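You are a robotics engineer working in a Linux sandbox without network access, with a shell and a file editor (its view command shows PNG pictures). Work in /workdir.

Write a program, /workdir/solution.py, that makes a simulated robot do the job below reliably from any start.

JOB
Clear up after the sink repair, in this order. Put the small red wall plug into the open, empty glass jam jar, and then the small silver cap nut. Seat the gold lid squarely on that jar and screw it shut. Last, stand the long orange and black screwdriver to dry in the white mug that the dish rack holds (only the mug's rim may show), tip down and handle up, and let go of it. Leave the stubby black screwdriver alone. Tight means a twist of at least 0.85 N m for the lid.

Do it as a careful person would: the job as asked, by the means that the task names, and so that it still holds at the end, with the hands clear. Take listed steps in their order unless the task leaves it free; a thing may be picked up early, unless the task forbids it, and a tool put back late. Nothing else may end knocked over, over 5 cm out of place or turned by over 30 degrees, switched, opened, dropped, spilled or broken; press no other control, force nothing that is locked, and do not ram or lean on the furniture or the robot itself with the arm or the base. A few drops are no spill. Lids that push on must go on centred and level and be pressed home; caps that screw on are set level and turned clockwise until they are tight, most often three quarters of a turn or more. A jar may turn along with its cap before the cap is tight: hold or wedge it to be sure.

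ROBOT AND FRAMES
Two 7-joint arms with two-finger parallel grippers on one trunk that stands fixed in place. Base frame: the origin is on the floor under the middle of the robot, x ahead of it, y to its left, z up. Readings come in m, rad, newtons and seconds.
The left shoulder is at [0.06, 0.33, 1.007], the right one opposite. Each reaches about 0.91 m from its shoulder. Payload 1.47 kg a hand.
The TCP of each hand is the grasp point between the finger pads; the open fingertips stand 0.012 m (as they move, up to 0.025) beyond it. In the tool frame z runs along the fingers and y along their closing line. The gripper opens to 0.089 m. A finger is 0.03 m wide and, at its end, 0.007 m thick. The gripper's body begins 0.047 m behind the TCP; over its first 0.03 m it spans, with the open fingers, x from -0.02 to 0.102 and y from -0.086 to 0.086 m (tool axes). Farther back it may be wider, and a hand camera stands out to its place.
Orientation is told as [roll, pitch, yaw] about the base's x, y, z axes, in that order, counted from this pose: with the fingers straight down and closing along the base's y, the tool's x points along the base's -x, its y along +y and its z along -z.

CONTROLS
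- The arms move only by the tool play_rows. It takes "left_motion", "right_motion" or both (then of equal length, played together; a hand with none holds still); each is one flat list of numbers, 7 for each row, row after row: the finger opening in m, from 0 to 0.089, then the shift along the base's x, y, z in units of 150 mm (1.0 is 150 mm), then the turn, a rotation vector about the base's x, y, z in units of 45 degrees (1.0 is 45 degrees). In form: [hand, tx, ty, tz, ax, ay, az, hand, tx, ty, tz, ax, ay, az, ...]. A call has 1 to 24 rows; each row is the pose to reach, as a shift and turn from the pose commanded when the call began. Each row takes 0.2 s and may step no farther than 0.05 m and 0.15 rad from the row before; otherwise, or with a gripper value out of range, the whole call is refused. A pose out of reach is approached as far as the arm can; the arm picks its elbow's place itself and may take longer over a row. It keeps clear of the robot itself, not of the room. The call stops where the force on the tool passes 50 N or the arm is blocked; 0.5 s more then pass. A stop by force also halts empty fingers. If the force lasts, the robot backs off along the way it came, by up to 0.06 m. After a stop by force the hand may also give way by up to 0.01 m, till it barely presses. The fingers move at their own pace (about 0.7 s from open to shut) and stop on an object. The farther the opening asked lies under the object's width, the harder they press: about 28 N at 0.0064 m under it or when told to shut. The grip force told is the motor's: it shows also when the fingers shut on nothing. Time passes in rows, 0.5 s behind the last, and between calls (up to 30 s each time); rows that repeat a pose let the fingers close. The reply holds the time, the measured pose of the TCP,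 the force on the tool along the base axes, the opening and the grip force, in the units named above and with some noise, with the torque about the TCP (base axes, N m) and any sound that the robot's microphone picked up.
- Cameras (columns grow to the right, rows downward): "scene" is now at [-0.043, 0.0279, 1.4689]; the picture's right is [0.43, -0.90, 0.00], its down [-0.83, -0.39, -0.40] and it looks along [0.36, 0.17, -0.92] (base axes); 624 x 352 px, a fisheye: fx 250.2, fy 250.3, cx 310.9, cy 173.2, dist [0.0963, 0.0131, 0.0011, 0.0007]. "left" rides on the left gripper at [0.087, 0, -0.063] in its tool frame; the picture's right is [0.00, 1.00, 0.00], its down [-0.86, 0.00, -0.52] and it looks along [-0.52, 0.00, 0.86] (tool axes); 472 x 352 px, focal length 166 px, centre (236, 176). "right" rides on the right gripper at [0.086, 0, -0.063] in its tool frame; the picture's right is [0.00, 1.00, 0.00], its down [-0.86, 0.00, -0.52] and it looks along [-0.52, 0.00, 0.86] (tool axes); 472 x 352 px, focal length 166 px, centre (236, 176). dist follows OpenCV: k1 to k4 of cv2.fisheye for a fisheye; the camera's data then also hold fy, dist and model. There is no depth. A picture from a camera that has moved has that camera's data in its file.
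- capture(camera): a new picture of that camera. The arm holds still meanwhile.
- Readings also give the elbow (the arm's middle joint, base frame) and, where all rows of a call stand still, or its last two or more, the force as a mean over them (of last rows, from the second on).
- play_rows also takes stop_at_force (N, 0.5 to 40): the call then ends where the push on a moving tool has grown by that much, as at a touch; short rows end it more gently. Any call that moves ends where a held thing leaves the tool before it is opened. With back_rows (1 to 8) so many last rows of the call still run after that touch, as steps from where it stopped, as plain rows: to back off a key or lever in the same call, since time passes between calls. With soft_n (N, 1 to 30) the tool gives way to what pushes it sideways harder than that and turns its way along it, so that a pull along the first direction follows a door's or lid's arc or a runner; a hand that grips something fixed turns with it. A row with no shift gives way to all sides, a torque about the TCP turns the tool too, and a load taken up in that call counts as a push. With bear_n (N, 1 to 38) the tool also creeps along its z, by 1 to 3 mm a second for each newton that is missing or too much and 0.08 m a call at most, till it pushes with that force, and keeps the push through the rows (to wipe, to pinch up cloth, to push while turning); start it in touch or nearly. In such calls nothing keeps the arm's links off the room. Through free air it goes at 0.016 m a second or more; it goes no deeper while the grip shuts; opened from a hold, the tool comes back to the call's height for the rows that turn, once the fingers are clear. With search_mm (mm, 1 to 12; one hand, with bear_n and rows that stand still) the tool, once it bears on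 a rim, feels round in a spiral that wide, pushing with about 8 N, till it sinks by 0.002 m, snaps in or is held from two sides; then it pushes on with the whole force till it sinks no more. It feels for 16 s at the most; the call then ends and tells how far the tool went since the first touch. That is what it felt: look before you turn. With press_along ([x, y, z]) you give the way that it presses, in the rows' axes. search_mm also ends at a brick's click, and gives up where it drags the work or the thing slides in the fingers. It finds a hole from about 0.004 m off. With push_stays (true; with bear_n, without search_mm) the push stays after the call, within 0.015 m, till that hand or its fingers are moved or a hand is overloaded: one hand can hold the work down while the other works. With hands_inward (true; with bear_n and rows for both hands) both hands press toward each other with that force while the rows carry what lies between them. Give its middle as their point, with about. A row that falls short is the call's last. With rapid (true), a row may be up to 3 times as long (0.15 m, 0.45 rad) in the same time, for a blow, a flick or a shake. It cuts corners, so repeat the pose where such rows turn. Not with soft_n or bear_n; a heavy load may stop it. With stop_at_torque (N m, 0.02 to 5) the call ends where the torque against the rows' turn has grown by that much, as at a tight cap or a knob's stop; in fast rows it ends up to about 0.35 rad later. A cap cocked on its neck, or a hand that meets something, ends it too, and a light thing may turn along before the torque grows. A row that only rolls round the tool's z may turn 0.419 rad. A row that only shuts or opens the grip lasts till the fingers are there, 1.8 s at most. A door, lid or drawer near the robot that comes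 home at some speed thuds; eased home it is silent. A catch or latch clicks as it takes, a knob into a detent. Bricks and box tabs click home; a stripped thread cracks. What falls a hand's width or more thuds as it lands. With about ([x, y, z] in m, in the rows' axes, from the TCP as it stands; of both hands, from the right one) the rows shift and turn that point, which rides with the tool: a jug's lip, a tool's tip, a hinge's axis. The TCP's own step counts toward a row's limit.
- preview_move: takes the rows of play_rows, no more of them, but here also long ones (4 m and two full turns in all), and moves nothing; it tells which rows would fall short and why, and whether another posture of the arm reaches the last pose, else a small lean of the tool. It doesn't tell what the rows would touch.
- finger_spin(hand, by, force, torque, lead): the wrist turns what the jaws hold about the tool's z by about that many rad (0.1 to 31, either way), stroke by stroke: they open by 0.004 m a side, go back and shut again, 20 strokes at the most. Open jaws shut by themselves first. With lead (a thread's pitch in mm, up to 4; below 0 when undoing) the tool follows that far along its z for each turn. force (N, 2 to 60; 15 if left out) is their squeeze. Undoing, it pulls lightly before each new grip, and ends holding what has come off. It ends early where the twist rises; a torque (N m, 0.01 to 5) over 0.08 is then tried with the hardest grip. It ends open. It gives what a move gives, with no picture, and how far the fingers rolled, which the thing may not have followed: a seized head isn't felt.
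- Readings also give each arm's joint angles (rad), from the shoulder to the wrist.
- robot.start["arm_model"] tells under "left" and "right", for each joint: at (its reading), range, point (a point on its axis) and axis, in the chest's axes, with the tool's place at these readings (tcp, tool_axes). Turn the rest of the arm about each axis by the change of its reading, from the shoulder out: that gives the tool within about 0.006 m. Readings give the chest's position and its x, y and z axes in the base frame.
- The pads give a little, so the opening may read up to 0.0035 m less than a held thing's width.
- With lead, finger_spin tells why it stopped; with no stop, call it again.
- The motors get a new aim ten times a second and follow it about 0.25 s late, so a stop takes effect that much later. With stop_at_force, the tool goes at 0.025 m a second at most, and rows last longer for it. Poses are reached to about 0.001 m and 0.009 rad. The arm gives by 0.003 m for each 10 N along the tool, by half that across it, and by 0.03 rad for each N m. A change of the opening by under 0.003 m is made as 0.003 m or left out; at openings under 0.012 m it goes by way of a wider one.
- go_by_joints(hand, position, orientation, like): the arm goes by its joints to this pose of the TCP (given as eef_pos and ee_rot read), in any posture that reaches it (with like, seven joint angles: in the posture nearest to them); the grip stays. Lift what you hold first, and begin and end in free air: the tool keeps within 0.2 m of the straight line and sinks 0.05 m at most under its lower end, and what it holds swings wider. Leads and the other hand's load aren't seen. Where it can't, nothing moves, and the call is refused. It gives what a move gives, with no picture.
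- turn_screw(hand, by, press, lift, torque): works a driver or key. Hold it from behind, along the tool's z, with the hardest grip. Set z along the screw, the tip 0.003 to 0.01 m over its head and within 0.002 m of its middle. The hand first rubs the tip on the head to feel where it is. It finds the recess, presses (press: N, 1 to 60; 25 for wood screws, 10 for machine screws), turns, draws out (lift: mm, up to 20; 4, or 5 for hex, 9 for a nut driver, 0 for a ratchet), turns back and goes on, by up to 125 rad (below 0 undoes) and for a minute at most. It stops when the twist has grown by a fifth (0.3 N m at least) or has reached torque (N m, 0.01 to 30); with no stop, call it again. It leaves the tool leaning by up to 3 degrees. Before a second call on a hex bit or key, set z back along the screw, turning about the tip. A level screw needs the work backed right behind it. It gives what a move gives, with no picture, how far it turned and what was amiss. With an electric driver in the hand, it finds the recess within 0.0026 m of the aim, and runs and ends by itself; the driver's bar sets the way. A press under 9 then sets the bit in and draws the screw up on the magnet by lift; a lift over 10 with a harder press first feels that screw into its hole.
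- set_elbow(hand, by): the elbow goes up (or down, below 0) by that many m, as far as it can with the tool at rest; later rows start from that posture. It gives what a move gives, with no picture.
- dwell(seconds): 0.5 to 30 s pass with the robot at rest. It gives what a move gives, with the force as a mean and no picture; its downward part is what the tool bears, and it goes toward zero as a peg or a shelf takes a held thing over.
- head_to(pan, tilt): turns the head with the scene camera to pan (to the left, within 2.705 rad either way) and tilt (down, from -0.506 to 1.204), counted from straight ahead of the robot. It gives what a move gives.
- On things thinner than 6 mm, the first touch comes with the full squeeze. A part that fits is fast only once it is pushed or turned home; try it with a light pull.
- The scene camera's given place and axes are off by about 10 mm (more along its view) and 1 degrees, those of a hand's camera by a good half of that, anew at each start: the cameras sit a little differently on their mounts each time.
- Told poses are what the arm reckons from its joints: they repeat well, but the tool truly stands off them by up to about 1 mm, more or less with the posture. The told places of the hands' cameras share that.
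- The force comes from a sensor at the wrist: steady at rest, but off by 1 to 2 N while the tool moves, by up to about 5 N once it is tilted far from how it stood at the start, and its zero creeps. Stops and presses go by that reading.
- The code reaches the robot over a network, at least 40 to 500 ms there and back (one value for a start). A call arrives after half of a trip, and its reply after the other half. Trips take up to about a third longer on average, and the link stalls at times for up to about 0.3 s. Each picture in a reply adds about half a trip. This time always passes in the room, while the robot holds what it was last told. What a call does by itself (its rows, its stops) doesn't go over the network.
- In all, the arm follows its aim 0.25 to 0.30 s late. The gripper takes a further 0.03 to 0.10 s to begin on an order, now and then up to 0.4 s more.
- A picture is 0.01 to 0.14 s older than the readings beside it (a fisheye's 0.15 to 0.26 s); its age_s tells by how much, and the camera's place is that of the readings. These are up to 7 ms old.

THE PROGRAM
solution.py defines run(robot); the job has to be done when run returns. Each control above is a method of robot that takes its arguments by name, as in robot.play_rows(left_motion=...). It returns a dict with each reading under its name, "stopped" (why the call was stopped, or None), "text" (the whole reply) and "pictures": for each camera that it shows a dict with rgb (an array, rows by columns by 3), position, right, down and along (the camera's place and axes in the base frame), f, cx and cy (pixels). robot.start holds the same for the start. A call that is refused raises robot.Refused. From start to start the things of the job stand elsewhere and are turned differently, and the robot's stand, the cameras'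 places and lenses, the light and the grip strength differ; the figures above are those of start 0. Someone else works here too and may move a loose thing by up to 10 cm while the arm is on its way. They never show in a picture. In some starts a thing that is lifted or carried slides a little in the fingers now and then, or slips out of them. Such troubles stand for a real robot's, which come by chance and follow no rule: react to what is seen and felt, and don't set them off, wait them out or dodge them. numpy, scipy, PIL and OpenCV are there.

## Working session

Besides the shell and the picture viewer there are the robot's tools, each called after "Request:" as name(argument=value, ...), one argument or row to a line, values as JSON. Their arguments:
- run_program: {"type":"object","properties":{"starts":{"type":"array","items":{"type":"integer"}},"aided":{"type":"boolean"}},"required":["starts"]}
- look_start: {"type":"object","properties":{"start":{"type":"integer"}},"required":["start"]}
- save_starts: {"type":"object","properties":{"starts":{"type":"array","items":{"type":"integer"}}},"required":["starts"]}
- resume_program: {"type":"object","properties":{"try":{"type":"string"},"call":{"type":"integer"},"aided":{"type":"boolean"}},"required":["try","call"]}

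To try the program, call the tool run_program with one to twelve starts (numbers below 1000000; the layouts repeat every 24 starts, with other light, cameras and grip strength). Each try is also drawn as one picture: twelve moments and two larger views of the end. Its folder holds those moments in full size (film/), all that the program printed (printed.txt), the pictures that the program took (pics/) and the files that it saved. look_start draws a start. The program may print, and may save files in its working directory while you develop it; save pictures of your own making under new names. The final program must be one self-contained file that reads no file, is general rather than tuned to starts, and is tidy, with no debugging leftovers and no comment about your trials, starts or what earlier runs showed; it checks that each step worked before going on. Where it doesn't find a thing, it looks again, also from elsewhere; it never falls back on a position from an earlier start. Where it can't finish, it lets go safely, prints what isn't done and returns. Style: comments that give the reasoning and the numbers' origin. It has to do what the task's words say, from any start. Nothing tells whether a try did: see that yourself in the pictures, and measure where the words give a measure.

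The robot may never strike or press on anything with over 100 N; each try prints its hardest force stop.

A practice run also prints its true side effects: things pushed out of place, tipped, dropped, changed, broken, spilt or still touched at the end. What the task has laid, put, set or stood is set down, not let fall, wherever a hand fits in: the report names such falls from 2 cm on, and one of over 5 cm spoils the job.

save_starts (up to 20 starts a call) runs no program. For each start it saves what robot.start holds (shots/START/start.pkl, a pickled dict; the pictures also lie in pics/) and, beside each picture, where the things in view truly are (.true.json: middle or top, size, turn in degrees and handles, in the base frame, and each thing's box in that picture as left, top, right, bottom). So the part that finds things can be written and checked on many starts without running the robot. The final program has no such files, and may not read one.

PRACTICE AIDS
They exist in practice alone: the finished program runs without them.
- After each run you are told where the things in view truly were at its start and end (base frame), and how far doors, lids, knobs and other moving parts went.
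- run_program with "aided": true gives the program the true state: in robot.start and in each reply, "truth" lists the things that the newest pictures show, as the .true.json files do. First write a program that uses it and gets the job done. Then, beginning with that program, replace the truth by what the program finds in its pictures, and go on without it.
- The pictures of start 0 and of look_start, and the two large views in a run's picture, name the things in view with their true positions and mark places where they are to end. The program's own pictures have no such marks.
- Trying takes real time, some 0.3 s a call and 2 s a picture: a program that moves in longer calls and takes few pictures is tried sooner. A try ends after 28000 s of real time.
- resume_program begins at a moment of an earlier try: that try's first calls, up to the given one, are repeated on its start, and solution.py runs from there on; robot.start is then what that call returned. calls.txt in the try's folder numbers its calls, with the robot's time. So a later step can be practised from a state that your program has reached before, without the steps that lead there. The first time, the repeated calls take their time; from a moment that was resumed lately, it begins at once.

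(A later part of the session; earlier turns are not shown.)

```bash
mkdir -p /workdir/dev/src; cd /workdir/dev/src; cat > p0_head.py <<'E'
"""Clear up after the sink repair.

The wall plug and then the cap nut go into the jam jar, the lid is screwed on while
the other hand holds the jar, and the long screwdriver is stood in the rack's mug.

Everything is found with the two hand cameras, which are first calibrated on the
counter's wood grain. Each grasp and each move is chosen against a rough solid model
of the robot, the furniture and the things seen. Units are m, rad and N; places are in
the base frame unless they are called local (tool frame).
"""
import itertools
from collections import namedtuple

import cv2
import numpy as np
from scipy.optimize import least_squares
from scipy.spatial.transform import Rotation

X, Y, UP = np.eye(3)
FINGERS_DOWN = np.diag([-1.0, 1.0, -1.0])   # tool axes at roll = pitch = yaw = 0
WIDE_OPEN = 0.089
COUNTER_GUESS = 0.93    # a usual counter height; the calibration starts from it


class Trouble(Exception):
    """A step did not work out; the message says what was seen or felt."""


# ---------------------------------------------------------------- geometry

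def turn(axis, angle):
    return Rotation.from_rotvec(np.multiply(axis, angle)).as_matrix()


def heading(angle):
    return np.array([np.cos(angle), np.sin(angle), 0.0])


def bearing(vector):
    return np.arctan2(vector[1], vector[0])


def apart(a, b):
    """Level distance between two places."""
    return np.hypot(a[0] - b[0], a[1] - b[1])


def downward(yaw, pitch=0.0, roll=0.0):
    """Tool axes with the camera looking toward yaw; pitch swings the fingers that way."""
    return turn(UP, yaw) @ turn(Y, -pitch) @ turn(X, roll) @ FINGERS_DOWN


def level(yaw, dip=0.0):
    """Tool axes with the fingers toward yaw, dip under the level, and the camera on top."""
    return downward(yaw + np.pi, dip - np.pi / 2)


class Pose:
    """A place p and axes R (as columns)."""

    def __init__(self, p, R):
        self.p, self.R = np.array(p, float), np.array(R, float)

    def moved(self, shift):
        return Pose(self.p + shift, self.R)

    def backed(self, length):
        return self.moved(-length * self.R[:, 2])

    def turned(self, rotation, about=None):
        about = self.p if about is None else about
        return Pose(about + rotation @ (self.p - about), rotation @ self.R)

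    def to_base(self, local):
        return self.p + np.asarray(local) @ self.R.T

    def to_local(self, points):
        return (np.asarray(points) - self.p) @ self.R

    def step_to(self, other):
        """The shift and the rotation vector that lead to another pose."""
        return other.p - self.p, Rotation.from_matrix(other.R @ self.R.T).as_rotvec()


class Solid(namedtuple("Solid", "x y bottom top radius half_x half_y yaw", defaults=(0, 0, 0))):
    """An upright prism on a rounded rectangle: a box, a cylinder or a lying rod."""

    @classmethod
    def box(cls, x0, x1, y0, y1, bottom, top):
        return cls((x0 + x1) / 2, (y0 + y1) / 2, bottom, top, 0, (x1 - x0) / 2, (y1 - y0) / 2)

    def distance(self, points):
        local = np.abs((points - [self.x, self.y, 0]) @ turn(UP, self.yaw))
        side = np.hypot(np.maximum(local[..., 0] - self.half_x, 0),
                        np.maximum(local[..., 1] - self.half_y, 0)) - self.radius
        height = np.maximum(self.bottom - points[..., 2], points[..., 2] - self.top)
        return np.hypot(np.maximum(side, 0), np.maximum(height, 0))

E
cat > p1_motion.py <<'E'

# ---------------------------------------------------------------- the robot's shape

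def finger_reach(opening):
    """How far the fingertips stand beyond the TCP.

    Each finger rides on a 55 mm link: 12 mm when open, 25 mm when nearly shut.
    """
    return np.sqrt(0.055 ** 2 - (opening / 2 - 0.009) ** 2) - 0.030


def hand_balls(opening):
    """Balls (local x, y, z, radius) that cover the gripper; the pads' 12 come first."""
    tip, face = finger_reach(opening), opening / 2
    sides = (-1, 1)
    balls = [(x, s * (face + 0.004), tip - back, 0.004)
             for s in sides for x in (-0.011, 0.011) for back in (0.004, 0.016, 0.028)]
    # A finger thickens toward its joint, 26 mm outside the pad and 61 mm behind the tip.
    # The knuckle bulges to the stated 86 mm when open and swings in as the fingers shut.
    knuckle = 0.045 + 0.35 * opening
    for s, x in itertools.product(sides, (-0.006, 0.006)):
        balls += [(x, s * (face + 0.008), tip - 0.040, 0.009),
                  (x, s * (face + 0.016), tip - 0.051, 0.009),
                  (x, s * (face + 0.026), tip - 0.061, 0.010),
                  (x, s * knuckle, tip - 0.076, 0.011),
                  (x, s * (knuckle - 0.018), -0.075, 0.014)]
    balls += [(0, y, -0.067, 0.021) for y in (-0.03, -0.01, 0.01, 0.03)]
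    balls += [(0, y, z, 0.036) for y in (-0.018, 0.018) for z in (-0.098, -0.125)]
    # The camera: a 30 mm box on a stalk.
    balls += [(0.087 + x, y, -0.062 + z, 0.013)
              for x, y, z in itertools.product((-0.006, 0.006), repeat=3)]
    balls += [(0.045, 0, -0.1, 0.012), (0.065, 0, -0.082, 0.012)]
    return np.array(balls)


PADS = 12


class Arm:
    """Kinematics of one arm, for many postures at once, from the robot's own model."""

    def __init__(self, model, chest):
        self.at = np.array(model["at"])
        self.low, self.high = np.array(model["range"]).T
        self.points = chest.to_base(model["point"])
        self.axes = np.array(model["axis"]) @ chest.R.T
        self.axes /= np.linalg.norm(self.axes, axis=1)[:, None]
        tool_axes = Rotation.from_matrix(chest.R @ np.array(model["tool_axes"]).T).as_matrix()
        self.tool = Pose(chest.to_base(model["tcp"]), tool_axes)
        shoulder, _, _, elbow, wrist, _, flange = self.points
        forearm = self.axes[4] * (self.axes[4] @ (wrist - elbow))
        # (link, centre, radius): upper arm, elbow, forearm, the wrist's housing, the flange.
        balls = [(2, shoulder + f * (elbow - shoulder), 0.07) for f in (0, 0.33, 0.66, 1)]
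        balls += [(3, wrist - f * forearm, 0.05) for f in (0.9, 0.7, 0.5)]
        balls += [(4, wrist - f * forearm + s * self.axes[5], 0.045)
                  for f in (0.3, 0.15, 0) for s in (-0.04, 0.04)]
        balls += [(5, flange - back * self.tool.R[:, 2], 0.043) for back in (0, 0.04, 0.08, 0.11)]
        self.ball_links, self.ball_centres, self.ball_radii = map(np.array, zip(*balls))

    def links(self, q):
        """Rotation and shift of each link since the model's readings."""
        joints = Rotation.from_rotvec(((q - self.at)[..., None] * self.axes).reshape(-1, 3))
        joints = joints.as_matrix().reshape(len(q), 7, 3, 3)
        R, t, rotations, shifts = np.eye(3), 0.0, [], []
        for i, point in enumerate(self.points):
            after = R @ joints[:, i]
            R, t = after, t + R @ point - after @ point
            rotations.append(R)
            shifts.append(t)
        return np.stack(rotations, 1), np.stack(shifts, 1)

    def forward(self, q):
        """TCP places, tool axes and Jacobians (a turn counts as its sweep at 0.3 m)."""
        R, t = self.links(q)
        tcp = R[:, 6] @ self.tool.p + t[:, 6]
        axes = np.einsum("nkij,kj->nki", R, self.axes)
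        levers = tcp[:, None] - np.einsum("nkij,kj->nki", R, self.points) - t
        jacobian = np.concatenate([np.cross(axes, levers), 0.3 * axes], 2).transpose(0, 2, 1)
        return tcp, R[:, 6] @ self.tool.R, jacobian

    def pose_at(self, q):
        tcp, axes, _ = self.forward(q[None])
        return Pose(tcp[0], axes[0])

    def solve(self, goals, seeds, steps=45):
        """Damped least squares from each seed to its goal: the postures, and which got there."""
        places, axes = np.array([g.p for g in goals]), np.array([g.R for g in goals])
        q = np.array(seeds, float)
        for _ in range(steps):
            tcp, R, J = self.forward(q)
            miss = np.c_[places - tcp,
                         0.3 * Rotation.from_matrix(axes @ R.transpose(0, 2, 1)).as_rotvec()]
            Jt = J.transpose(0, 2, 1)
            step = (Jt @ np.linalg.solve(J @ Jt + 2e-4 * np.eye(6), miss[..., None]))[..., 0]
            q += step * 0.4 / np.maximum(np.abs(step).max(1, keepdims=True), 0.4)
        return q, np.linalg.norm(miss, axis=1) < 5e-4

    def seeds(self, goal):
        """Elbow-up postures facing the goal, with the three rolling joints spread out."""
        home = self.pose_at(np.zeros(7)).p - self.points[0]
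        swing = (bearing(goal.p - self.points[0]) - bearing(home)) * self.axes[0, 2]
        return [(swing - 0.8 * q3, 0, q3, 1.7, q5, 1.2, q7) for q3, q5, q7 in
                itertools.product((-0.9, 0, 0.9), (-2.3, -1.1, 0, 1.1, 2.3), (-2, 0, 2))]

    def strain(self, q):
        """0 for an easy posture, growing near a joint's end or a stretched arm; inf past them."""
        room = np.minimum(q - self.low, self.high - q).min(1)
        agility = np.linalg.svd(self.forward(q)[2], compute_uv=False)[:, -1]
        strain = (3 * np.maximum(0.5 - room, 0) + 20 * np.maximum(0.09 - agility, 0)
                  + 0.1 * np.abs(q[:, 2]))
        # Under 0.5 rad the elbow is about to fold over the other way.
        return np.where((room > 0.1) & (q[:, 3] > 0.5), strain, np.inf)

    def balls(self, q, carried):
        """Centres and radii of the hand's balls (local, as given) and the arm's."""
        R, t = self.links(q)
        links = np.r_[np.full(len(carried), 6), self.ball_links]
        centres = np.r_[self.tool.to_base(carried[:, :3]), self.ball_centres]
        return (np.einsum("nkij,kj->nki", R[:, links], centres) + t[:, links],
                np.r_[carried[:, 3], self.ball_radii])


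# ---------------------------------------------------------------- moving a hand

Plan = namedtuple("Plan", "cost poses posture option")
NO_LOAD = np.zeros((0, 4))


class Hand:
    """One arm with its gripper. `room` has the robot, the latest reply and the solids."""

    def __init__(self, room, name):
        self.room, self.name, self.other = room, name, None
        start = room.robot.start
        self.arm = Arm(start["arm_model"][name],
                       Pose(start["chest position"], np.transpose(start["chest axes"])))
        self.asked = min(self.width, WIDE_OPEN)
        self.load = NO_LOAD     # balls that cover what the fingers hold

    def reading(self, key):
        return np.array(self.room.reply[f"{self.name}_{key}"], float)

    @property
    def pose(self):
        R = Rotation.from_euler("xyz", self.reading("ee_rot")).as_matrix() @ FINGERS_DOWN
        return Pose(self.reading("eef_pos"), R)

    @property
    def posture(self):
        return self.reading("joint angles")

    @property
    def width(self):
        return float(np.clip(self.reading("grip_width"), 0, WIDE_OPEN))

    def shape(self, opening=None):
        return np.r_[hand_balls(self.width if opening is None else opening), self.load]

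    def clearance(self, q, shape, ignore=(), touching=False):
        """The least gap, in each posture, to the room's solids and to the other arm.

        With `touching` the pads and the load are meant to come down to the counter.
        """
        centres, radii = self.arm.balls(q, shape)
        gaps = self.room.gaps(centres, ignore) - radii
        over = self.room.counter().distance(centres) - radii
        if touching:
            over[:, :PADS] = over[:, len(shape) - len(self.load):len(shape)] = np.inf
        others, other_radii = self.other.arm.balls(self.other.posture[None], self.other.shape())
        between = np.linalg.norm(centres[:, :, None] - others[0], axis=3) - other_radii
        return np.minimum(np.minimum(gaps, over), between.min(2) - radii).min(1)

    def plan(self, options, opening=None, ignore=(), least=0.005, touching=False):
        """The best of the options (cost, poses, ...), or None.

        The arm goes to an option's first pose by its joints and through the others in
        straight lines. Tight gaps, strained joints and a long way add to the cost.
        """
        shape, best = self.shape(opening), None
        options = sorted(options, key=lambda option: option[0])
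        # The hand's own gap needs no posture, so it weeds out options cheaply.
        options = [option for option in options if min(
            (self.room.gaps(pose.to_base(shape[:, :3]), ignore) - shape[:, 3]).min()
            for pose in option[1]) > least]
        for first in range(0, len(options), 12):
            if best and best.cost <= options[first][0]:
                break
            tries = [(option, seed) for option in options[first:first + 12]
                     for seed in self.arm.seeds(option[1][0]) + [self.posture]]
            q, good = self.arm.solve([option[1][0] for option, _ in tries], [s for _, s in tries])
            q[:, ::2] = (q[:, ::2] + np.pi) % (2 * np.pi) - np.pi
            good &= np.isfinite(self.arm.strain(q))
            kept, q = [option for (option, _), ok in zip(tries, good) if ok], q[good]
            if not kept:
                continue
            onward, strain, gap = q, np.zeros(len(q)), np.full(len(q), np.inf)
            for k in range(len(kept[0][1])):
                onward, good = self.arm.solve([option[1][k] for option in kept], onward, 12)
                strain = np.maximum(strain, np.where(good, self.arm.strain(onward), np.inf))
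                gap = np.minimum(gap, self.clearance(onward, shape, ignore, touching))
            cost = (np.array([option[0] for option in kept]) + strain
                    + np.where(gap > least, 50 * np.maximum(0.025 - gap, 0), np.inf)
                    + 0.04 * np.abs(q - self.posture).sum(1))
            i = np.argmin(cost)
            if cost[i] < (best.cost if best else np.inf):
                best = Plan(cost[i], kept[i][1], q[i], kept[i])
        return best

    def way_is_clear(self, q0, q1, least):
        """Whether the joints can go straight from q0 to q1, as go_by_joints takes them."""
        q = np.linspace(q0, q1, int(np.abs(q1 - q0).max() / 0.04) + 3)
        tcp = self.arm.forward(q)[0]
        # go_by_joints refuses a way that strays 0.2 m from the line or sinks by 0.05 m.
        strays = np.linalg.norm(tcp - np.linspace(tcp[0], tcp[-1], len(q)), axis=1).max()
        sinks = min(tcp[0, 2], tcp[-1, 2]) - tcp[:, 2].min()
        if strays > 0.16 or sinks > 0.035:
            return False
        gap = self.clearance(q, self.shape())
        # The ends may be tighter than the way between them.
        travelled = np.abs(q - q0).max(1)
        allowed = np.minimum(gap[0] + 0.02 * travelled, gap[-1] + 0.02 * travelled[::-1])
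        return bool(np.all(gap >= np.minimum(least, allowed - 0.003)))

    def route(self, goal):
        """Postures to pass on the way to the goal posture: none if it can be done."""
        here, rng = self.posture, np.random.default_rng(0)
        for least in (0.025, 0.012):
            if self.way_is_clear(here, goal, least):
                return []
            for stops, spread in ((1, 0.15), (1, 0.4), (2, 0.15), (2, 0.4), (3, 0.3), (2, 0.8)):
                line = np.linspace(here, goal, stops + 2)[1:-1]
                bends = rng.normal(0, spread, (60, 1, 7))
                for bend in sorted(bends, key=np.linalg.norm):
                    way = [here, *(line + bend), goal]
                    if (np.isfinite(self.arm.strain(line + bend)).all() and all(
                            self.way_is_clear(a, b, least) for a, b in zip(way, way[1:]))):
                        return way[1:-1]
        raise Trouble(f"no clear way for the {self.name} arm")

    def follow(self, plan):
        """Go to a plan's first pose."""
        if plan is None:
            raise Trouble(f"the {self.name} hand has no room or reach for its next pose")
        legs = [(self.arm.pose_at(q), q) for q in self.route(plan.posture)]
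        for pose, q in legs + [(plan.poses[0], plan.posture)]:
            angles = Rotation.from_matrix(pose.R @ FINGERS_DOWN).as_euler("xyz")
            if self.room.call("go_by_joints", hand=self.name, position=pose.p.tolist(),
                              orientation=angles.tolist(), like=q.tolist()):
                raise Trouble(f"the {self.name} arm was stopped: {self.room.reply['stopped']}")

    def go(self, pose):
        self.follow(self.plan([(0, [pose])], least=0.012))

    def line(self, goal, step=0.03, swing=0.12, hold=0, **stops):
        """Move straight, by at most `step` and `swing` a row. Returns why it stopped early."""
        while True:
            shift, twist = self.pose.step_to(goal)
            count = int(max(np.linalg.norm(shift) / step, np.linalg.norm(twist) / swing)) + 1
            parts = [k / count for k in range(1, min(count, 24 - hold) + 1)]
            rows = [[self.asked, *(part * shift / 0.15), *(part * twist / (np.pi / 4))]
                    for part in parts + parts[-1:] * hold]
            stopped = self.room.call(
                "play_rows", **{f"{self.name}_motion": np.ravel(rows).tolist()}, **stops)
            if stopped or parts[-1] == 1:
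                return stopped
            if "out of reach" in self.room.reply["text"]:
                return "out of reach"

    def grip(self, opening):
        """Set the fingers; a single row lasts until they are there."""
        self.asked = float(np.clip(opening, 0, WIDE_OPEN))
        self.room.call("play_rows", **{f"{self.name}_motion": [self.asked] + [0.0] * 6})
        return self.width

E
cat > /workdir/dev/x_survey.py <<'E'
import pickle,time
class Room:
    def __init__(s,robot):
        s.robot=robot; s.reply=robot.start; s.top=0.93; s.solids={'unseen':Solid.box(0.59,2,-2,2,0,3),'things':Solid.box(0.33,0.6,-0.5,0.3,0,1.03),'mast':Solid.box(-0.2,0.02,-0.08,0.08,0,1.55)}
        s.left,s.right=Hand(s,'left'),Hand(s,'right'); s.left.other,s.right.other=s.right,s.left; s.log=[]
    def call(s,name,**kw):
        s.reply=getattr(s.robot,name)(**kw); return s.reply['stopped']
    def counter(s): return Solid.box(0.3,2,-2,2,0,s.top)
    def gaps(s,P,ignore=()): return np.min([v.distance(P) for k,v in s.solids.items() if k not in ignore],0)
    def cap(s,h,tag):
        r=s.robot.capture(camera=h.name); s.log.append((tag,h.name,r['pictures'][h.name],r.get('truth'),h.pose.p,h.pose.R,h.width)); return r
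CAM=np.array([0.087,0,-0.063])
def at(cam,R): return Pose(np.array(cam)-R@CAM,R)
SURVEY=[((0.49,0.14,1.27),0.1,-0.25,0),((0.42,0.04,1.19),0.2,0.1,0),((0.46,0.18,1.2),0.3,-0.2,-0.4),((0.47,-0.04,1.21),1.3,-0.1,0),((0.54,0.04,1.22),2.8,-0.25,0),((0.5,0.14,1.21),4.2,-0.1,0)]
def run(robot):
    r=Room(robot); t=time.process_time()
    park={h:Pose([0.25,0.5*s,1.22],downward(0.7*s)) for h,s in((r.left,1),(r.right,-1))}
    r.right.go(park[r.right])
    for h,s,dy in((r.left,1,0),(r.right,-1,-0.08)):
        for (x,y,z),yaw,pitch,roll in SURVEY:
            h.go(at((x,y*s+dy,z),downward(yaw*s,pitch,roll*s))); r.cap(h,'cal')
        if h is r.left:
            for y in (0.1,0.25):
                h.go(at((0.52,y,1.35),level(0,0.6))); r.cap(h,'far')
            m=[t for l in r.log for t in l[3] if t['name']=='mug']
            if m:
                m=np.array(m[-1]['centre'])+[-0.002,-0.014,0]
                r.solids['unseen']=Solid.box(m[0]-0.11,2,-2,2,0,1.125); r.solids['cup']=Solid.box(m[0]-0.14,2,-2,2,1.42,3); r.solids['beaker']=Solid.box(m[0]+0.04,2,-2,2,0,1.15)
                for d in((-0.04,0.0,1.3),(-0.02,0.05,1.27)):
                    try:
                        h.go(at((m[0]+d[0],m[1]+d[1],d[2]),level(-0.5,0.5))); r.cap(h,'near')
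                    except Trouble as e: print(e)
        h.go(park[h])
    r.left.grip(0); r.right.grip(0)
    print('grip',r.reply['left_finger_force'],r.reply['right_finger_force'],'t',r.reply['time'],'cpu',round(time.process_time()-t,1))
    pickle.dump(r.log,open('log.pkl','wb'))
E
cd /workdir; cat dev/src/p0_head.py dev/src/p1_motion.py dev/x_survey.py > solution.py
cat > dev/fake.py <<'E'
"""kinematic stand-in for the robot, to check planning offline"""
import pickle,sys,numpy as np,copy,json,glob
from scipy.spatial.transform import Rotation as Rot
class Fake:
    class Refused(Exception): pass
    def __init__(s,S,n,verbose=True):
        s.S=S; s.start=pickle.load(open(f'/workdir/shots/{n}/start.pkl','rb')); s.cur=dict(s.start); s.v=verbose; s.n=0
        chest=S.Pose(s.start['chest position'],np.transpose(s.start['chest axes']))
        s.arm={h:S.Arm(s.start['arm_model'][h],chest) for h in('left','right')}
    def set(s,h,q):
        P=s.arm[h].pose_at(np.array(q)); s.cur=dict(s.cur); s.cur[h+'_joint angles']=list(q); s.cur[h+'_eef_pos']=list(P.p)
        s.cur[h+'_ee_rot']=list(Rot.from_matrix(P.R@s.S.FINGERS_DOWN).as_euler('xyz')); s.cur['stopped']=None; s.cur['text']=''; s.n+=1
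    def go_by_joints(s,hand,position,orientation,like):
        s.set(hand,like)
        if s.v: print('go',hand,np.round(position,3),np.round(like,2))
        return s.cur
    def play_rows(s,**kw):
        for h in('left','right'):
            if h+'_motion' in kw:
                rows=np.reshape(kw[h+'_motion'],(-1,7)); q=np.array(s.cur[h+'_joint angles']); P=s.arm[h].pose_at(q)
                for r in rows:
                    G=s.S.Pose(P.p+r[1:4]*0.15,Rot.from_rotvec(r[4:]*np.pi/4).as_matrix()@P.R)
                    q=s.arm[h].solve([G],[q],8)[0][0]
                s.set(h,q); s.cur[h+'_grip_width']=rows[-1,0]
        return s.cur
    def capture(s,camera): return {'pictures':{camera:None},'truth':[{'name':'mug','centre':[0.737,0.214,1.0]}]}
if __name__=='__main__':
    sys.path.insert(0,'/workdir'); import solution as S,os
    os.chdir('/tmp'); S.run(Fake(S,int(sys.argv[1])))
E
python3 dev/fake.py 0
```

```text
go right [ 0.25 -0.5   1.22] [ 0.47 -0.81 -0.51  1.78 -0.41  2.06 -2.54]Traceback (most recent call last):
  File "/workdir/dev/fake.py", line 29, in <module>
    os.chdir('/tmp'); S.run(Fake(S,int(sys.argv[1])))
                      ~~~~~^^^^^^^^^^^^^^^^^^^^^^^^^^
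  File "/workdir/solution.py", line 393, in run
    h.go(at((x,y*s+dy,z),downward(yaw*s,pitch,roll*s))); r.cap(h,'cal')
    ~~~~^^^^^^^^^^^^^^^^^^^^^^^^^^^^^^^^^^^^^^^^^^^^^^^
  File "/workdir/solution.py", line 350, in go
    self.follow(self.plan([(0, [pose])], least=0.012))
    ~~~~~~~~~~~^^^^^^^^^^^^^^^^^^^^^^^^^^^^^^^^^^^^^^^
  File "/workdir/solution.py", line 341, in follow
    raise Trouble(f"the {self.name} hand has no room or reach for its next pose")
solution.Trouble: the left hand has no room or reach for its next pose
```

```bash
cd /workdir; python3 - <<'E'
s=open('dev/x_survey.py').read()
a=s.index('SURVEY=');b=s.index('\n',a)
s=s[:a]+"SURVEY=[((0.50,0.15,1.17),0.1,0,0),((0.45,0.12,1.12),0.3,-0.1,-0.4),((0.47,0.04,1.13),1.3,-0.1,0),((0.45,0.04,1.13),2.6,-0.2,0),((0.49,0.12,1.16),3.2,-0.45,0),((0.47,0.08,1.13),4.4,-0.1,0)]"+s[b:]
s=s.replace("h.go(at((x,y*s+dy,z),downward(yaw*s,pitch,roll*s)))","h.go(Pose((x,y*s+dy,z),downward(yaw*s,pitch,roll*s)))").replace("at((0.52,y,1.35),level(0,0.6))","at((0.52,y,1.35),level(-0.3,0.6))")
open('dev/x_survey.py','w').write(s)
E
cat dev/src/p0_head.py dev/src/p1_motion.py dev/x_survey.py > solution.py; python3 dev/fake.py 0; python3 dev/fake.py 11 | head -3
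```

```text
go right [ 0.25 -0.5   1.22] [ 0.47 -0.81 -0.51  1.78 -0.41  2.06 -2.54]
go left [0.5  0.15 1.17] [ 0.67  0.06 -0.3   1.39  0.02  1.7  -2.67]
go left [0.45 0.12 1.12] [ 0.67 -0.28 -0.31  1.97  0.3   1.28 -2.52]
go left [0.47 0.04 1.13] [ 0.64  0.08 -0.07  1.49  0.1   1.55 -1.28]
go left [0.45 0.04 1.13] [ 0.67 -0.12 -0.02  1.77 -0.02  1.3   0.11]
go left [0.49 0.12 1.16] [ 0.55 -0.28  0.01  1.92 -0.28  1.14  0.69]
go left [0.459 0.099 1.256] [ 0.54 -0.23  0.03  1.57 -0.09  1.43  1.19]
go left [0.47 0.08 1.13] [ 0.47  0.06  0.13  1.5  -0.1   1.61  1.86]
go left [0.498 0.107 1.299] [ 0.59 -0.31 -0.04  1.68 -0.19  1.12  1.1 ]
go left [0.523 0.099 1.243] [ 0.66 -0.44 -0.13  2.14 -0.47  0.52  0.5 ]
go left [0.523 0.249 1.243] [ 0.69 -0.68 -0.42  2.27 -0.37  0.54  0.14]
go left [0.707 0.193 1.193] [ 1.97 -0.23 -1.68  1.86  0.34  0.23 -0.64]
go left [0.727 0.243 1.163] [ 2.   -0.36 -1.77  1.86  0.29  0.21 -0.73]
go left [0.506 0.229 1.244] [ 1.45 -0.65 -1.05  1.69  0.07  1.34 -1.35]
go left [0.25 0.5  1.22] [ 0.92 -1.01 -0.53  1.74 -0.58  2.25 -2.22]
go right [ 0.5  -0.23  1.17] [ 0.81 -0.04 -0.57  1.49 -0.02  1.68 -2.8 ]
go right [ 0.45 -0.2   1.12] [ 0.81 -0.39 -0.57  2.    0.19  1.34 -2.59]
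go right [ 0.47 -0.12  1.13] [ 0.71 -0.06 -0.27  1.64  0.08  1.54 -1.41]
go right [ 0.45 -0.12  1.13] [ 0.64 -0.27 -0.12  1.91 -0.03  1.3  -0.02]
go right [ 0.49 -0.2   1.16] [ 0.47 -0.4  -0.07  2.03 -0.25  1.11  0.52]
go right [ 0.47 -0.16  1.13] [ 0.32 -0.09  0.12  1.67 -0.09  1.57  1.7 ]
go right [ 0.243 -0.313  1.292] [ 1.04 -0.69 -0.19  1.59 -0.43  2.29  0.24]
go right [ 0.25 -0.5   1.22] [ 1.89 -1.35 -0.19  1.57 -0.71  2.85 -1.29]
grip 0.0 0.0 t 0.0 cpu 0.6
go right [ 0.25 -0.5   1.22] [ 0.86 -0.98 -0.54  1.75 -0.57  2.22 -2.26]
go left [0.435 0.19  1.168] [-1.03 -0.18  1.14  1.51  0.28  1.89 -0.13]
go left [0.5  0.15 1.17] [-1.57 -0.2   1.78  1.38  0.2   1.72 -2.8 ]
```

```bash
cd /workdir; sed -i 's/3 \* np.maximum(0.5 - room, 0)/3 * np.maximum(0.4 - room, 0)/; s/+ 0.1 \* np.abs(q\[:, 2\]))/+ 0.25 * np.abs(q[:, 2]))/' dev/src/p1_motion.py
python3 - <<'E'
s=open('dev/x_survey.py').read()
s=s.replace("park={h:Pose([0.25,0.5*s,1.22],downward(0.7*s)) for h,s in((r.left,1),(r.right,-1))}","park={h:[(0,[Pose([0.33,0.52*s,1.2],downward(y))]) for y in np.arange(0,6.2,0.8)] for h,s in((r.left,1),(r.right,-1))}")
s=s.replace("r.right.go(park[r.right])","r.right.follow(r.right.plan(park[r.right]))").replace("h.go(park[h])","h.follow(h.plan(park[h]))")
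s=s.replace("r.solids['unseen']=Solid.box(m[0]-0.11","r.solids['tap']=Solid.box(m[0]-0.08,2,m[1]+0.25,2,0,1.26); r.solids['unseen']=Solid.box(m[0]-0.11")
open('dev/x_survey.py','w').write(s)
E
cat dev/src/p0_head.py dev/src/p1_motion.py dev/x_survey.py > solution.py; python3 dev/fake.py 0; python3 dev/fake.py 11 | head -3
```

```text
go right [ 0.33 -0.52  1.2 ] [-0.22 -0.41 -0.26  1.75 -0.11  1.79 -0.55]
go left [0.5  0.15 1.17] [ 0.67  0.06 -0.3   1.39  0.02  1.7  -2.67]
go left [0.45 0.12 1.12] [ 0.67 -0.28 -0.31  1.97  0.3   1.28 -2.52]
go left [0.47 0.04 1.13] [ 0.64  0.08 -0.07  1.49  0.1   1.55 -1.28]
go left [0.45 0.04 1.13] [ 0.67 -0.12 -0.02  1.77 -0.02  1.3   0.11]
go left [0.49 0.12 1.16] [ 0.55 -0.28  0.01  1.92 -0.28  1.14  0.69]
go left [0.459 0.099 1.256] [ 0.54 -0.23  0.03  1.57 -0.09  1.43  1.19]
go left [0.47 0.08 1.13] [ 0.47  0.06  0.13  1.5  -0.1   1.61  1.86]
go left [0.498 0.107 1.299] [ 0.59 -0.31 -0.04  1.68 -0.19  1.12  1.1 ]
go left [0.523 0.099 1.243] [ 0.66 -0.44 -0.13  2.14 -0.47  0.52  0.5 ]
go left [0.523 0.249 1.243] [ 0.69 -0.68 -0.42  2.27 -0.37  0.54  0.14]
go left [0.707 0.193 1.193] [ 1.97 -0.23 -1.68  1.86  0.34  0.23 -0.64]
go left [0.727 0.243 1.163] [ 2.   -0.36 -1.77  1.86  0.29  0.21 -0.73]
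go left [0.595 0.327 1.264] [ 1.29 -0.62 -1.07  1.75 -0.05  0.93 -0.87]
go left [0.33 0.52 1.2 ] [ 0.62 -0.64 -0.7   1.72 -0.42  1.91 -0.87]
go right [ 0.5  -0.23  1.17] [ 0.46 -0.03 -0.23  1.49 -0.01  1.68 -2.81]
go right [ 0.45 -0.2   1.12] [ 0.43 -0.33 -0.27  2.    0.32  1.37 -2.7 ]
go right [ 0.47 -0.12  1.13] [ 0.37 -0.05  0.05  1.64  0.1   1.54 -1.43]
go right [ 0.45 -0.12  1.13] [ 0.3  -0.27  0.16  1.91  0.06  1.3  -0.1 ]
go right [ 0.49 -0.2   1.16] [ 0.13 -0.41  0.19  2.04 -0.1   1.09  0.41]
go right [ 0.47 -0.16  1.13] [-0.05 -0.1   0.46  1.67 -0.06  1.57  1.67]
go right [ 0.33 -0.52  1.2 ] [-0.48 -0.4  -0.09  1.75 -0.04  1.79  1.77]
grip 0.0 0.0 t 0.0 cpu 0.7
go right [ 0.33 -0.52  1.2 ] [ 0.9  -0.8  -0.75  1.7  -0.58  2.03 -2.41]
go left [0.435 0.19  1.168] [-1.03 -0.18  1.14  1.51  0.28  1.89 -0.13]
go left [0.5  0.15 1.17] [-1.57 -0.2   1.78  1.38  0.2   1.72 -2.8 ]
```

Request:
run_program(
  starts=[1,2],
  aided=true,
)

```text
start 1: the program ran to its end; ended at 41 s after 39 calls; force stops 0; side effects: none; picture: runs/010_start1/film.png
truly, at the start (base frame, m): wall plug middle [0.449, -0.007, 0.935], turned 109.0 degrees; empty jam jar middle [0.45, -0.238, 0.979], turned 3.0 degrees; cap nut middle [0.651, -0.094, 0.938], turned -164.0 degrees; cross screwdriver middle [0.535, 0.109, 0.945], turned -96.0 degrees; stubby screwdriver middle [0.49, -0.31, 0.946], turned 0.0 degrees; lid middle [0.52, -0.04, 0.937], turned 0.0 degrees
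truly, at the end (base frame, m): wall plug middle [0.449, -0.007, 0.935], turned 109.0 degrees; empty jam jar middle [0.45, -0.238, 0.979], turned 3.0 degrees; cross screwdriver middle [0.535, 0.109, 0.945], turned -96.0 degrees; rack mug top [0.785, 0.15, 0.964], turned 65.0 degrees; stubby screwdriver middle [0.49, -0.31, 0.946], turned 0.0 degrees
truly, parts that move: glass wall cupboard flap turns from 0 (shut) to 85 (open) degrees: 0 at the start, 0 to 0 on the way, 0 at the end; sink tap spout turns from 0 (shut) to 60 (open) degrees: 0 at the start, 0 to 0 on the way, 0 at the end; sink tap lever turns from 0 (shut) to 40 (open) degrees: 0 at the start, 0 to 0 on the way, 0 at the end
grip 22.5 23.2 t 41.3 cpu 0.8

start 2: the program ran to its end; ended at 44 s after 39 calls; force stops 0; side effects: none; picture: runs/010_start2/film.png
truly, at the start (base frame, m): wall plug middle [0.665, -0.168, 0.935], turned -18.0 degrees; empty jam jar middle [0.534, -0.262, 0.979], turned 20.0 degrees; cap nut middle [0.488, -0.007, 0.938], turned 162.0 degrees; cross screwdriver middle [0.658, -0.017, 0.945], turned -94.0 degrees; lid middle [0.57, -0.09, 0.937], turned 0.0 degrees; stubby screwdriver middle [0.54, -0.36, 0.946], turned 0.0 degrees
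truly, at the end (base frame, m): empty jam jar middle [0.534, -0.262, 0.979], turned 20.0 degrees; cap nut middle [0.488, -0.007, 0.938], turned 162.0 degrees; cross screwdriver middle [0.658, -0.017, 0.945], turned -94.0 degrees; rack mug top [0.835, 0.1, 0.964], turned 65.0 degrees; stubby screwdriver middle [0.54, -0.36, 0.946], turned 0.0 degrees
truly, parts that move: sink tap spout turns from 0 (shut) to 60 (open) degrees: 0 at the start, 0 to 0 on the way, 0 at the end; sink tap lever turns from 0 (shut) to 40 (open) degrees: 0 at the start, 0 to 0 on the way, 0 at the end
grip 22.4 19.8 t 44.4 cpu 0.8
```

Request:
run_program(
  starts=[3,4,6,8,12,13,18,19,20,21,23,11],
  aided=true,
)

```text
start 3: the program ran to its end; ended at 45 s after 39 calls; force stops 0; side effects: none; picture: runs/011_start3/film.png
truly, at the start (base frame, m): wall plug middle [0.49, -0.01, 0.935], turned -113.0 degrees; empty jam jar middle [0.507, -0.226, 0.979], turned -136.0 degrees; cap nut middle [0.683, -0.123, 0.938], turned -28.0 degrees; cross screwdriver middle [0.518, 0.112, 0.945], turned 122.0 degrees; stubby screwdriver middle [0.54, -0.31, 0.946], turned 0.0 degrees; lid middle [0.57, -0.04, 0.937], turned 0.0 degrees
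truly, at the end (base frame, m): empty jam jar middle [0.507, -0.226, 0.979], turned -136.0 degrees; cross screwdriver middle [0.518, 0.112, 0.945], turned 122.0 degrees; rack mug top [0.835, 0.15, 0.964], turned 65.0 degrees; stubby screwdriver middle [0.54, -0.31, 0.946], turned 0.0 degrees
truly, parts that move: glass wall cupboard flap turns from 0 (shut) to 85 (open) degrees: 0 at the start, 0 to 0 on the way, 0 at the end; sink tap spout turns from 0 (shut) to 60 (open) degrees: 0 at the start, 0 to 0 on the way, 0 at the end; sink tap lever turns from 0 (shut) to 40 (open) degrees: 0 at the start, 0 to 0 on the way, 0 at the end
grip 23.4 22.5 t 45.1 cpu 0.8

start 4: the program ran to its end; ended at 59 s after 39 calls; force stops 0; side effects: none; picture: runs/011_start4/film.png
truly, at the start (base frame, m): wall plug middle [0.48, -0.149, 0.935], turned -100.0 degrees; empty jam jar middle [0.564, -0.176, 0.979], turned -121.0 degrees; cap nut middle [0.653, 0.051, 0.938], turned -152.0 degrees; cross screwdriver middle [0.574, 0.153, 0.945], turned 165.0 degrees; lid middle [0.57, -0.04, 0.937], turned 0.0 degrees
truly, at the end (base frame, m): wall plug middle [0.48, -0.149, 0.935], turned -100.0 degrees; empty jam jar middle [0.564, -0.176, 0.979], turned -121.0 degrees; cross screwdriver middle [0.574, 0.153, 0.945], turned 165.0 degrees; rack mug top [0.835, 0.15, 0.964], turned 65.0 degrees; stubby screwdriver middle [0.54, -0.31, 0.946], turned 0.0 degrees
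truly, parts that move: glass wall cupboard flap turns from 0 (shut) to 85 (open) degrees: 0 at the start, 0 to 0 on the way, 0 at the end; sink tap spout turns from 0 (shut) to 60 (open) degrees: 0 at the start, 0 to 0 on the way, 0 at the end; sink tap lever turns from 0 (shut) to 40 (open) degrees: 0 at the start, 0 to 0 on the way, 0 at the end
grip 22.7 22.5 t 59.0 cpu 0.8

start 6: the program ran to its end; ended at 62 s after 40 calls; force stops 0; side effects: none; picture: runs/011_start6/film.png
truly, at the start (base frame, m): wall plug middle [0.398, -0.042, 0.935], turned -148.0 degrees; empty jam jar middle [0.444, -0.218, 0.979], turned -76.0 degrees; cap nut middle [0.566, -0.16, 0.938], turned 169.0 degrees; cross screwdriver middle [0.452, 0.105, 0.945], turned 134.0 degrees; lid middle [0.47, -0.09, 0.937], turned 0.0 degrees; stubby screwdriver middle [0.44, -0.36, 0.946], turned 0.0 degrees; mug middle [0.737, 0.114, 1.005], turned 100.0 degrees; dip bowl middle [0.655, -0.355, 0.96], turned 0.0 degrees; dish rack middle [0.782, 0.027, 1.025], turned 0.0 degrees
truly, at the end (base frame, m): wall plug middle [0.398, -0.042, 0.935], turned -148.0 degrees; empty jam jar middle [0.444, -0.218, 0.979], turned -76.0 degrees; cross screwdriver middle [0.452, 0.105, 0.945], turned 134.0 degrees; rack mug top [0.735, 0.1, 0.964], turned 65.0 degrees; stubby screwdriver middle [0.44, -0.36, 0.946], turned 0.0 degrees; grey bowl middle [0.685, -0.553, 0.962], turned 0.0 degrees; dip bowl middle [0.655, -0.355, 0.96], turned 0.0 degrees
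truly, parts that move: sink tap spout turns from 0 (shut) to 60 (open) degrees: 0 at the start, 0 to 0 on the way, 0 at the end; glass wall cupboard flap turns from 0 (shut) to 85 (open) degrees: 0 at the start, 0 to 0 on the way, 0 at the end; sink tap lever turns from 0 (shut) to 40 (open) degrees: 0 at the start, 0 to 0 on the way, 0 at the end
grip 19.2 22.0 t 61.6 cpu 0.8

start 8: the program ran to its end; ended at 42 s after 39 calls; force stops 0; side effects: none; picture: runs/011_start8/film.png
truly, at the start (base frame, m): wall plug middle [0.476, -0.175, 0.935], turned -66.0 degrees; empty jam jar middle [0.539, -0.281, 0.979], turned 103.0 degrees; cap nut middle [0.646, -0.054, 0.938], turned 9.0 degrees; cross screwdriver middle [0.478, 0.063, 0.945], turned -87.0 degrees; stubby screwdriver middle [0.54, -0.36, 0.946], turned 0.0 degrees; lid middle [0.57, -0.09, 0.937], turned 0.0 degrees
truly, at the end (base frame, m): wall plug middle [0.476, -0.175, 0.935], turned -66.0 degrees; empty jam jar middle [0.539, -0.281, 0.979], turned 103.0 degrees; cross screwdriver middle [0.478, 0.063, 0.945], turned -87.0 degrees; rack mug top [0.835, 0.1, 0.964], turned 65.0 degrees; stubby screwdriver middle [0.54, -0.36, 0.946], turned 0.0 degrees
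truly, parts that move: sink tap spout turns from 0 (shut) to 60 (open) degrees: 0 at the start, 0 to 0 on the way, 0 at the end; sink tap lever turns from 0 (shut) to 40 (open) degrees: 0 at the start, 0 to 0 on the way, 0 at the end
grip 22.8 22.7 t 42.1 cpu 0.8

start 12: the program ran to its end; ended at 54 s after 39 calls; force stops 0; side effects: none; picture: runs/011_start12/film.png
truly, at the start (base frame, m): wall plug middle [0.435, -0.121, 0.935], turned 73.0 degrees; empty jam jar middle [0.457, -0.198, 0.979], turned 156.0 degrees; cap nut middle [0.39, 0.02, 0.938], turned 164.0 degrees; cross screwdriver middle [0.47, 0.14, 0.945], turned 0.0 degrees; lid middle [0.47, -0.04, 0.937], turned 0.0 degrees; stubby screwdriver middle [0.44, -0.31, 0.946], turned 0.0 degrees; mug middle [0.737, 0.164, 1.005], turned 100.0 degrees
truly, at the end (base frame, m): wall plug middle [0.435, -0.121, 0.935], turned 73.0 degrees; empty jam jar middle [0.457, -0.198, 0.979], turned 156.0 degrees; cap nut middle [0.39, 0.02, 0.938], turned 164.0 degrees; cross screwdriver middle [0.47, 0.14, 0.945], turned 0.0 degrees; rack mug top [0.735, 0.15, 0.964], turned 65.0 degrees; stubby screwdriver middle [0.44, -0.31, 0.946], turned 0.0 degrees; grey bowl middle [0.685, -0.503, 0.962], turned 0.0 degrees
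truly, parts that move: glass wall cupboard flap turns from 0 (shut) to 85 (open) degrees: 0 at the start, 0 to 0 on the way, 0 at the end; sink tap spout turns from 0 (shut) to 60 (open) degrees: 0 at the start, 0 to 0 on the way, 0 at the end; sink tap lever turns from 0 (shut) to 40 (open) degrees: 0 at the start, 0 to 0 on the way, 0 at the end
grip 22.8 22.9 t 54.1 cpu 0.8

start 13: the program ran to its end; ended at 51 s after 41 calls; force stops 0; side effects: none; picture: runs/011_start13/film.png
truly, at the start (base frame, m): wall plug middle [0.423, 0.072, 0.935], turned -145.0 degrees; empty jam jar middle [0.516, -0.209, 0.979], turned -8.0 degrees; cap nut middle [0.588, -0.099, 0.938], turned -31.0 degrees; cross screwdriver middle [0.533, 0.155, 0.945], turned 164.0 degrees; lid middle [0.52, -0.04, 0.937], turned 0.0 degrees; stubby screwdriver middle [0.49, -0.31, 0.946], turned 0.0 degrees
truly, at the end (base frame, m): wall plug middle [0.423, 0.072, 0.935], turned -145.0 degrees; empty jam jar middle [0.516, -0.209, 0.979], turned -8.0 degrees; cap nut middle [0.588, -0.099, 0.938], turned -31.0 degrees; cross screwdriver middle [0.533, 0.155, 0.945], turned 164.0 degrees; rack mug top [0.785, 0.15, 0.964], turned 65.0 degrees; stubby screwdriver middle [0.49, -0.31, 0.946], turned 0.0 degrees
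truly, parts that move: glass wall cupboard flap turns from 0 (shut) to 85 (open) degrees: 0 at the start, 0 to 0 on the way, 0 at the end; sink tap spout turns from 0 (shut) to 60 (open) degrees: 0 at the start, 0 to 0 on the way, 0 at the end; sink tap lever turns from 0 (shut) to 40 (open) degrees: 0 at the start, 0 to 0 on the way, 0 at the end
grip 15.8 19.6 t 50.8 cpu 0.9

start 18: the program ran to its end; ended at 45 s after 40 calls; force stops 0; side effects: none; picture: runs/011_start18/film.png
truly, at the start (base frame, m): wall plug middle [0.382, 0.096, 0.935], turned -147.0 degrees; empty jam jar middle [0.446, -0.214, 0.979], turned -174.0 degrees; cap nut middle [0.541, -0.126, 0.938], turned -145.0 degrees; cross screwdriver middle [0.369, -0.102, 0.945], turned 89.0 degrees; stubby screwdriver middle [0.44, -0.36, 0.946], turned 0.0 degrees; lid middle [0.47, -0.09, 0.937], turned 0.0 degrees; mug middle [0.737, 0.114, 1.005], turned 100.0 degrees; dip bowl middle [0.655, -0.355, 0.96], turned 0.0 degrees
truly, at the end (base frame, m): wall plug middle [0.382, 0.096, 0.935], turned -147.0 degrees; empty jam jar middle [0.446, -0.214, 0.979], turned -174.0 degrees; cap nut middle [0.541, -0.126, 0.938], turned -145.0 degrees; cross screwdriver middle [0.369, -0.102, 0.945], turned 89.0 degrees; rack mug top [0.735, 0.1, 0.964], turned 65.0 degrees; stubby screwdriver middle [0.44, -0.36, 0.946], turned 0.0 degrees; grey bowl middle [0.685, -0.553, 0.962], turned 0.0 degrees; dip bowl middle [0.655, -0.355, 0.96], turned 0.0 degrees
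truly, parts that move: sink tap spout turns from 0 (shut) to 60 (open) degrees: 0 at the start, 0 to 0 on the way, 0 at the end; glass wall cupboard flap turns from 0 (shut) to 85 (open) degrees: 0 at the start, 0 to 0 on the way, 0 at the end; sink tap lever turns from 0 (shut) to 40 (open) degrees: 0 at the start, 0 to 0 on the way, 0 at the end
grip 19.9 19.9 t 45.2 cpu 0.8

start 19: the program ran to its end; ended at 46 s after 41 calls; force stops 0; side effects: none; picture: runs/011_start19/film.png
truly, at the start (base frame, m): wall plug middle [0.393, -0.094, 0.935], turned -55.0 degrees; empty jam jar middle [0.465, -0.129, 0.979], turned -87.0 degrees; cap nut middle [0.565, -0.087, 0.938], turned 7.0 degrees; cross screwdriver middle [0.413, 0.132, 0.945], turned -75.0 degrees; stubby screwdriver middle [0.44, -0.31, 0.946], turned 0.0 degrees; lid middle [0.47, -0.04, 0.937], turned 0.0 degrees; dip bowl middle [0.655, -0.305, 0.96], turned 0.0 degrees; mug middle [0.737, 0.164, 1.005], turned 100.0 degrees
truly, at the end (base frame, m): wall plug middle [0.393, -0.094, 0.935], turned -55.0 degrees; empty jam jar middle [0.465, -0.129, 0.979], turned -87.0 degrees; cap nut middle [0.565, -0.087, 0.938], turned 7.0 degrees; cross screwdriver middle [0.413, 0.132, 0.945], turned -75.0 degrees; rack mug top [0.735, 0.15, 0.964], turned 65.0 degrees; stubby screwdriver middle [0.44, -0.31, 0.946], turned 0.0 degrees; grey bowl middle [0.685, -0.503, 0.962], turned 0.0 degrees
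truly, parts that move: glass wall cupboard flap turns from 0 (shut) to 85 (open) degrees: 0 at the start, 0 to 0 on the way, 0 at the end; sink tap spout turns from 0 (shut) to 60 (open) degrees: 0 at the start, 0 to 0 on the way, 0 at the end; sink tap lever turns from 0 (shut) to 40 (open) degrees: 0 at the start, 0 to 0 on the way, 0 at the end
grip 22.3 22.5 t 45.6 cpu 0.9

start 20: the program ran to its end; ended at 62 s after 41 calls; force stops 0; side effects: none; picture: runs/011_start20/film.png
truly, at the start (base frame, m): wall plug middle [0.422, 0.134, 0.935], turned -76.0 degrees; empty jam jar middle [0.449, -0.171, 0.979], turned -32.0 degrees; cap nut middle [0.556, -0.07, 0.938], turned -77.0 degrees; cross screwdriver middle [0.489, 0.203, 0.945], turned -166.0 degrees; stubby screwdriver middle [0.49, -0.26, 0.946], turned 0.0 degrees; lid middle [0.52, 0.01, 0.937], turned 0.0 degrees; dip bowl middle [0.705, -0.255, 0.96], turned 0.0 degrees
truly, at the end (base frame, m): wall plug middle [0.422, 0.134, 0.935], turned -76.0 degrees; empty jam jar middle [0.449, -0.171, 0.979], turned -32.0 degrees; cross screwdriver middle [0.489, 0.203, 0.945], turned -166.0 degrees; rack mug top [0.785, 0.2, 0.964], turned 65.0 degrees; stubby screwdriver middle [0.49, -0.26, 0.946], turned 0.0 degrees
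truly, parts that move: glass wall cupboard flap turns from 0 (shut) to 85 (open) degrees: 0 at the start, 0 to 0 on the way, 0 at the end; sink tap spout turns from 0 (shut) to 60 (open) degrees: 0 at the start, 0 to 0 on the way, 0 at the end; sink tap lever turns from 0 (shut) to 40 (open) degrees: 0 at the start, 0 to 0 on the way, 0 at the end
grip 23.4 22.5 t 61.9 cpu 0.8

start 21: the program ran to its end; ended at 43 s after 39 calls; force stops 0; side effects: none; picture: runs/011_start21/film.png
truly, at the start (base frame, m): wall plug middle [0.528, 0.03, 0.935], turned -106.0 degrees; empty jam jar middle [0.512, -0.174, 0.979], turned 15.0 degrees; cap nut middle [0.629, 0.072, 0.938], turned 168.0 degrees; cross screwdriver middle [0.52, 0.14, 0.945], turned 0.0 degrees; stubby screwdriver middle [0.49, -0.31, 0.946], turned 0.0 degrees; lid middle [0.52, -0.04, 0.937], turned 0.0 degrees
truly, at the end (base frame, m): wall plug middle [0.528, 0.03, 0.935], turned -106.0 degrees; empty jam jar middle [0.512, -0.174, 0.979], turned 15.0 degrees; cross screwdriver middle [0.52, 0.14, 0.945], turned 0.0 degrees; rack mug top [0.785, 0.15, 0.964], turned 65.0 degrees; stubby screwdriver middle [0.49, -0.31, 0.946], turned 0.0 degrees
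truly, parts that move: glass wall cupboard flap turns from 0 (shut) to 85 (open) degrees: 0 at the start, 0 to 0 on the way, 0 at the end; sink tap spout turns from 0 (shut) to 60 (open) degrees: 0 at the start, 0 to 0 on the way, 0 at the end; sink tap lever turns from 0 (shut) to 40 (open) degrees: 0 at the start, 0 to 0 on the way, 0 at the end
grip 22.2 19.6 t 43.1 cpu 0.8

start 23: the program ran to its end; ended at 55 s after 41 calls; force stops 0; side effects: none; picture: runs/011_start23/film.png
truly, at the start (base frame, m): wall plug middle [0.446, 0.041, 0.935], turned 152.0 degrees; empty jam jar middle [0.482, -0.138, 0.979], turned -116.0 degrees; cap nut middle [0.609, -0.146, 0.938], turned 103.0 degrees; cross screwdriver middle [0.594, 0.126, 0.945], turned 121.0 degrees; lid middle [0.52, -0.04, 0.937], turned 0.0 degrees
truly, at the end (base frame, m): empty jam jar middle [0.482, -0.138, 0.979], turned -116.0 degrees; cross screwdriver middle [0.594, 0.126, 0.945], turned 121.0 degrees; rack mug top [0.785, 0.15, 0.964], turned 65.0 degrees; stubby screwdriver middle [0.49, -0.31, 0.946], turned 0.0 degrees
truly, parts that move: glass wall cupboard flap turns from 0 (shut) to 85 (open) degrees: 0 at the start, 0 to 0 on the way, 0 at the end; sink tap spout turns from 0 (shut) to 60 (open) degrees: 0 at the start, 0 to 0 on the way, 0 at the end; sink tap lever turns from 0 (shut) to 40 (open) degrees: 0 at the start, 0 to 0 on the way, 0 at the end
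grip 23.1 20.7 t 54.5 cpu 0.9

start 11: the program crashed; ended at 24 s after 13 calls; force stops 0; side effects: none; picture: runs/011_start11/film.png
truly, at the start (base frame, m): wall plug middle [0.633, 0.087, 0.935], turned -58.0 degrees; empty jam jar middle [0.484, -0.208, 0.979], turned -57.0 degrees; cap nut middle [0.465, -0.072, 0.938], turned 91.0 degrees; cross screwdriver middle [0.504, 0.138, 0.945], turned -1.0 degrees; stubby screwdriver middle [0.49, -0.31, 0.946], turned 0.0 degrees; lid middle [0.52, -0.04, 0.937], turned 0.0 degrees
truly, at the end (base frame, m): wall plug middle [0.633, 0.087, 0.935], turned -58.0 degrees; empty jam jar middle [0.484, -0.208, 0.979], turned -57.0 degrees; cap nut middle [0.465, -0.072, 0.938], turned 91.0 degrees; cross screwdriver middle [0.504, 0.138, 0.945], turned -1.0 degrees; lid middle [0.52, -0.04, 0.937], turned 0.0 degrees; stubby screwdriver middle [0.49, -0.31, 0.946], turned 0.0 degrees; dish rack middle [0.832, 0.077, 1.025], turned 0.0 degrees; steel bowl middle [0.84, -0.02, 1.008], turned 0.0 degrees; green beaker middle [0.885, 0.19, 1.053], turned 0.0 degrees
truly, parts that move: sink tap spout turns from 0 (shut) to 60 (open) degrees: 0 at the start, 0 to 0 on the way, 0 at the end; sink tap lever turns from 0 (shut) to 40 (open) degrees: 0 at the start, 0 to 0 on the way, 0 at the end
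Traceback (most recent call last):
  File "solution.py", line 393, in run
    h.go(Pose((x,y*s+dy,z),downward(yaw*s,pitch,roll*s))); r.cap(h,'cal')
    ~~~~^^^^^^^^^^^^^^^^^^^^^^^^^^^^^^^^^^^^^^^^^^^^^^^^^
  File "solution.py", line 350, in go
    self.follow(self.plan([(0, [pose])], least=0.012))
    ~~~~~~~~~~~^^^^^^^^^^^^^^^^^^^^^^^^^^^^^^^^^^^^^^^
  File "solution.py", line 341, in follow
    raise Trouble(f"the {self.name} hand has no room or reach for its next pose")
<run_path>.Trouble: the left hand has no room or reach for its next pose
```

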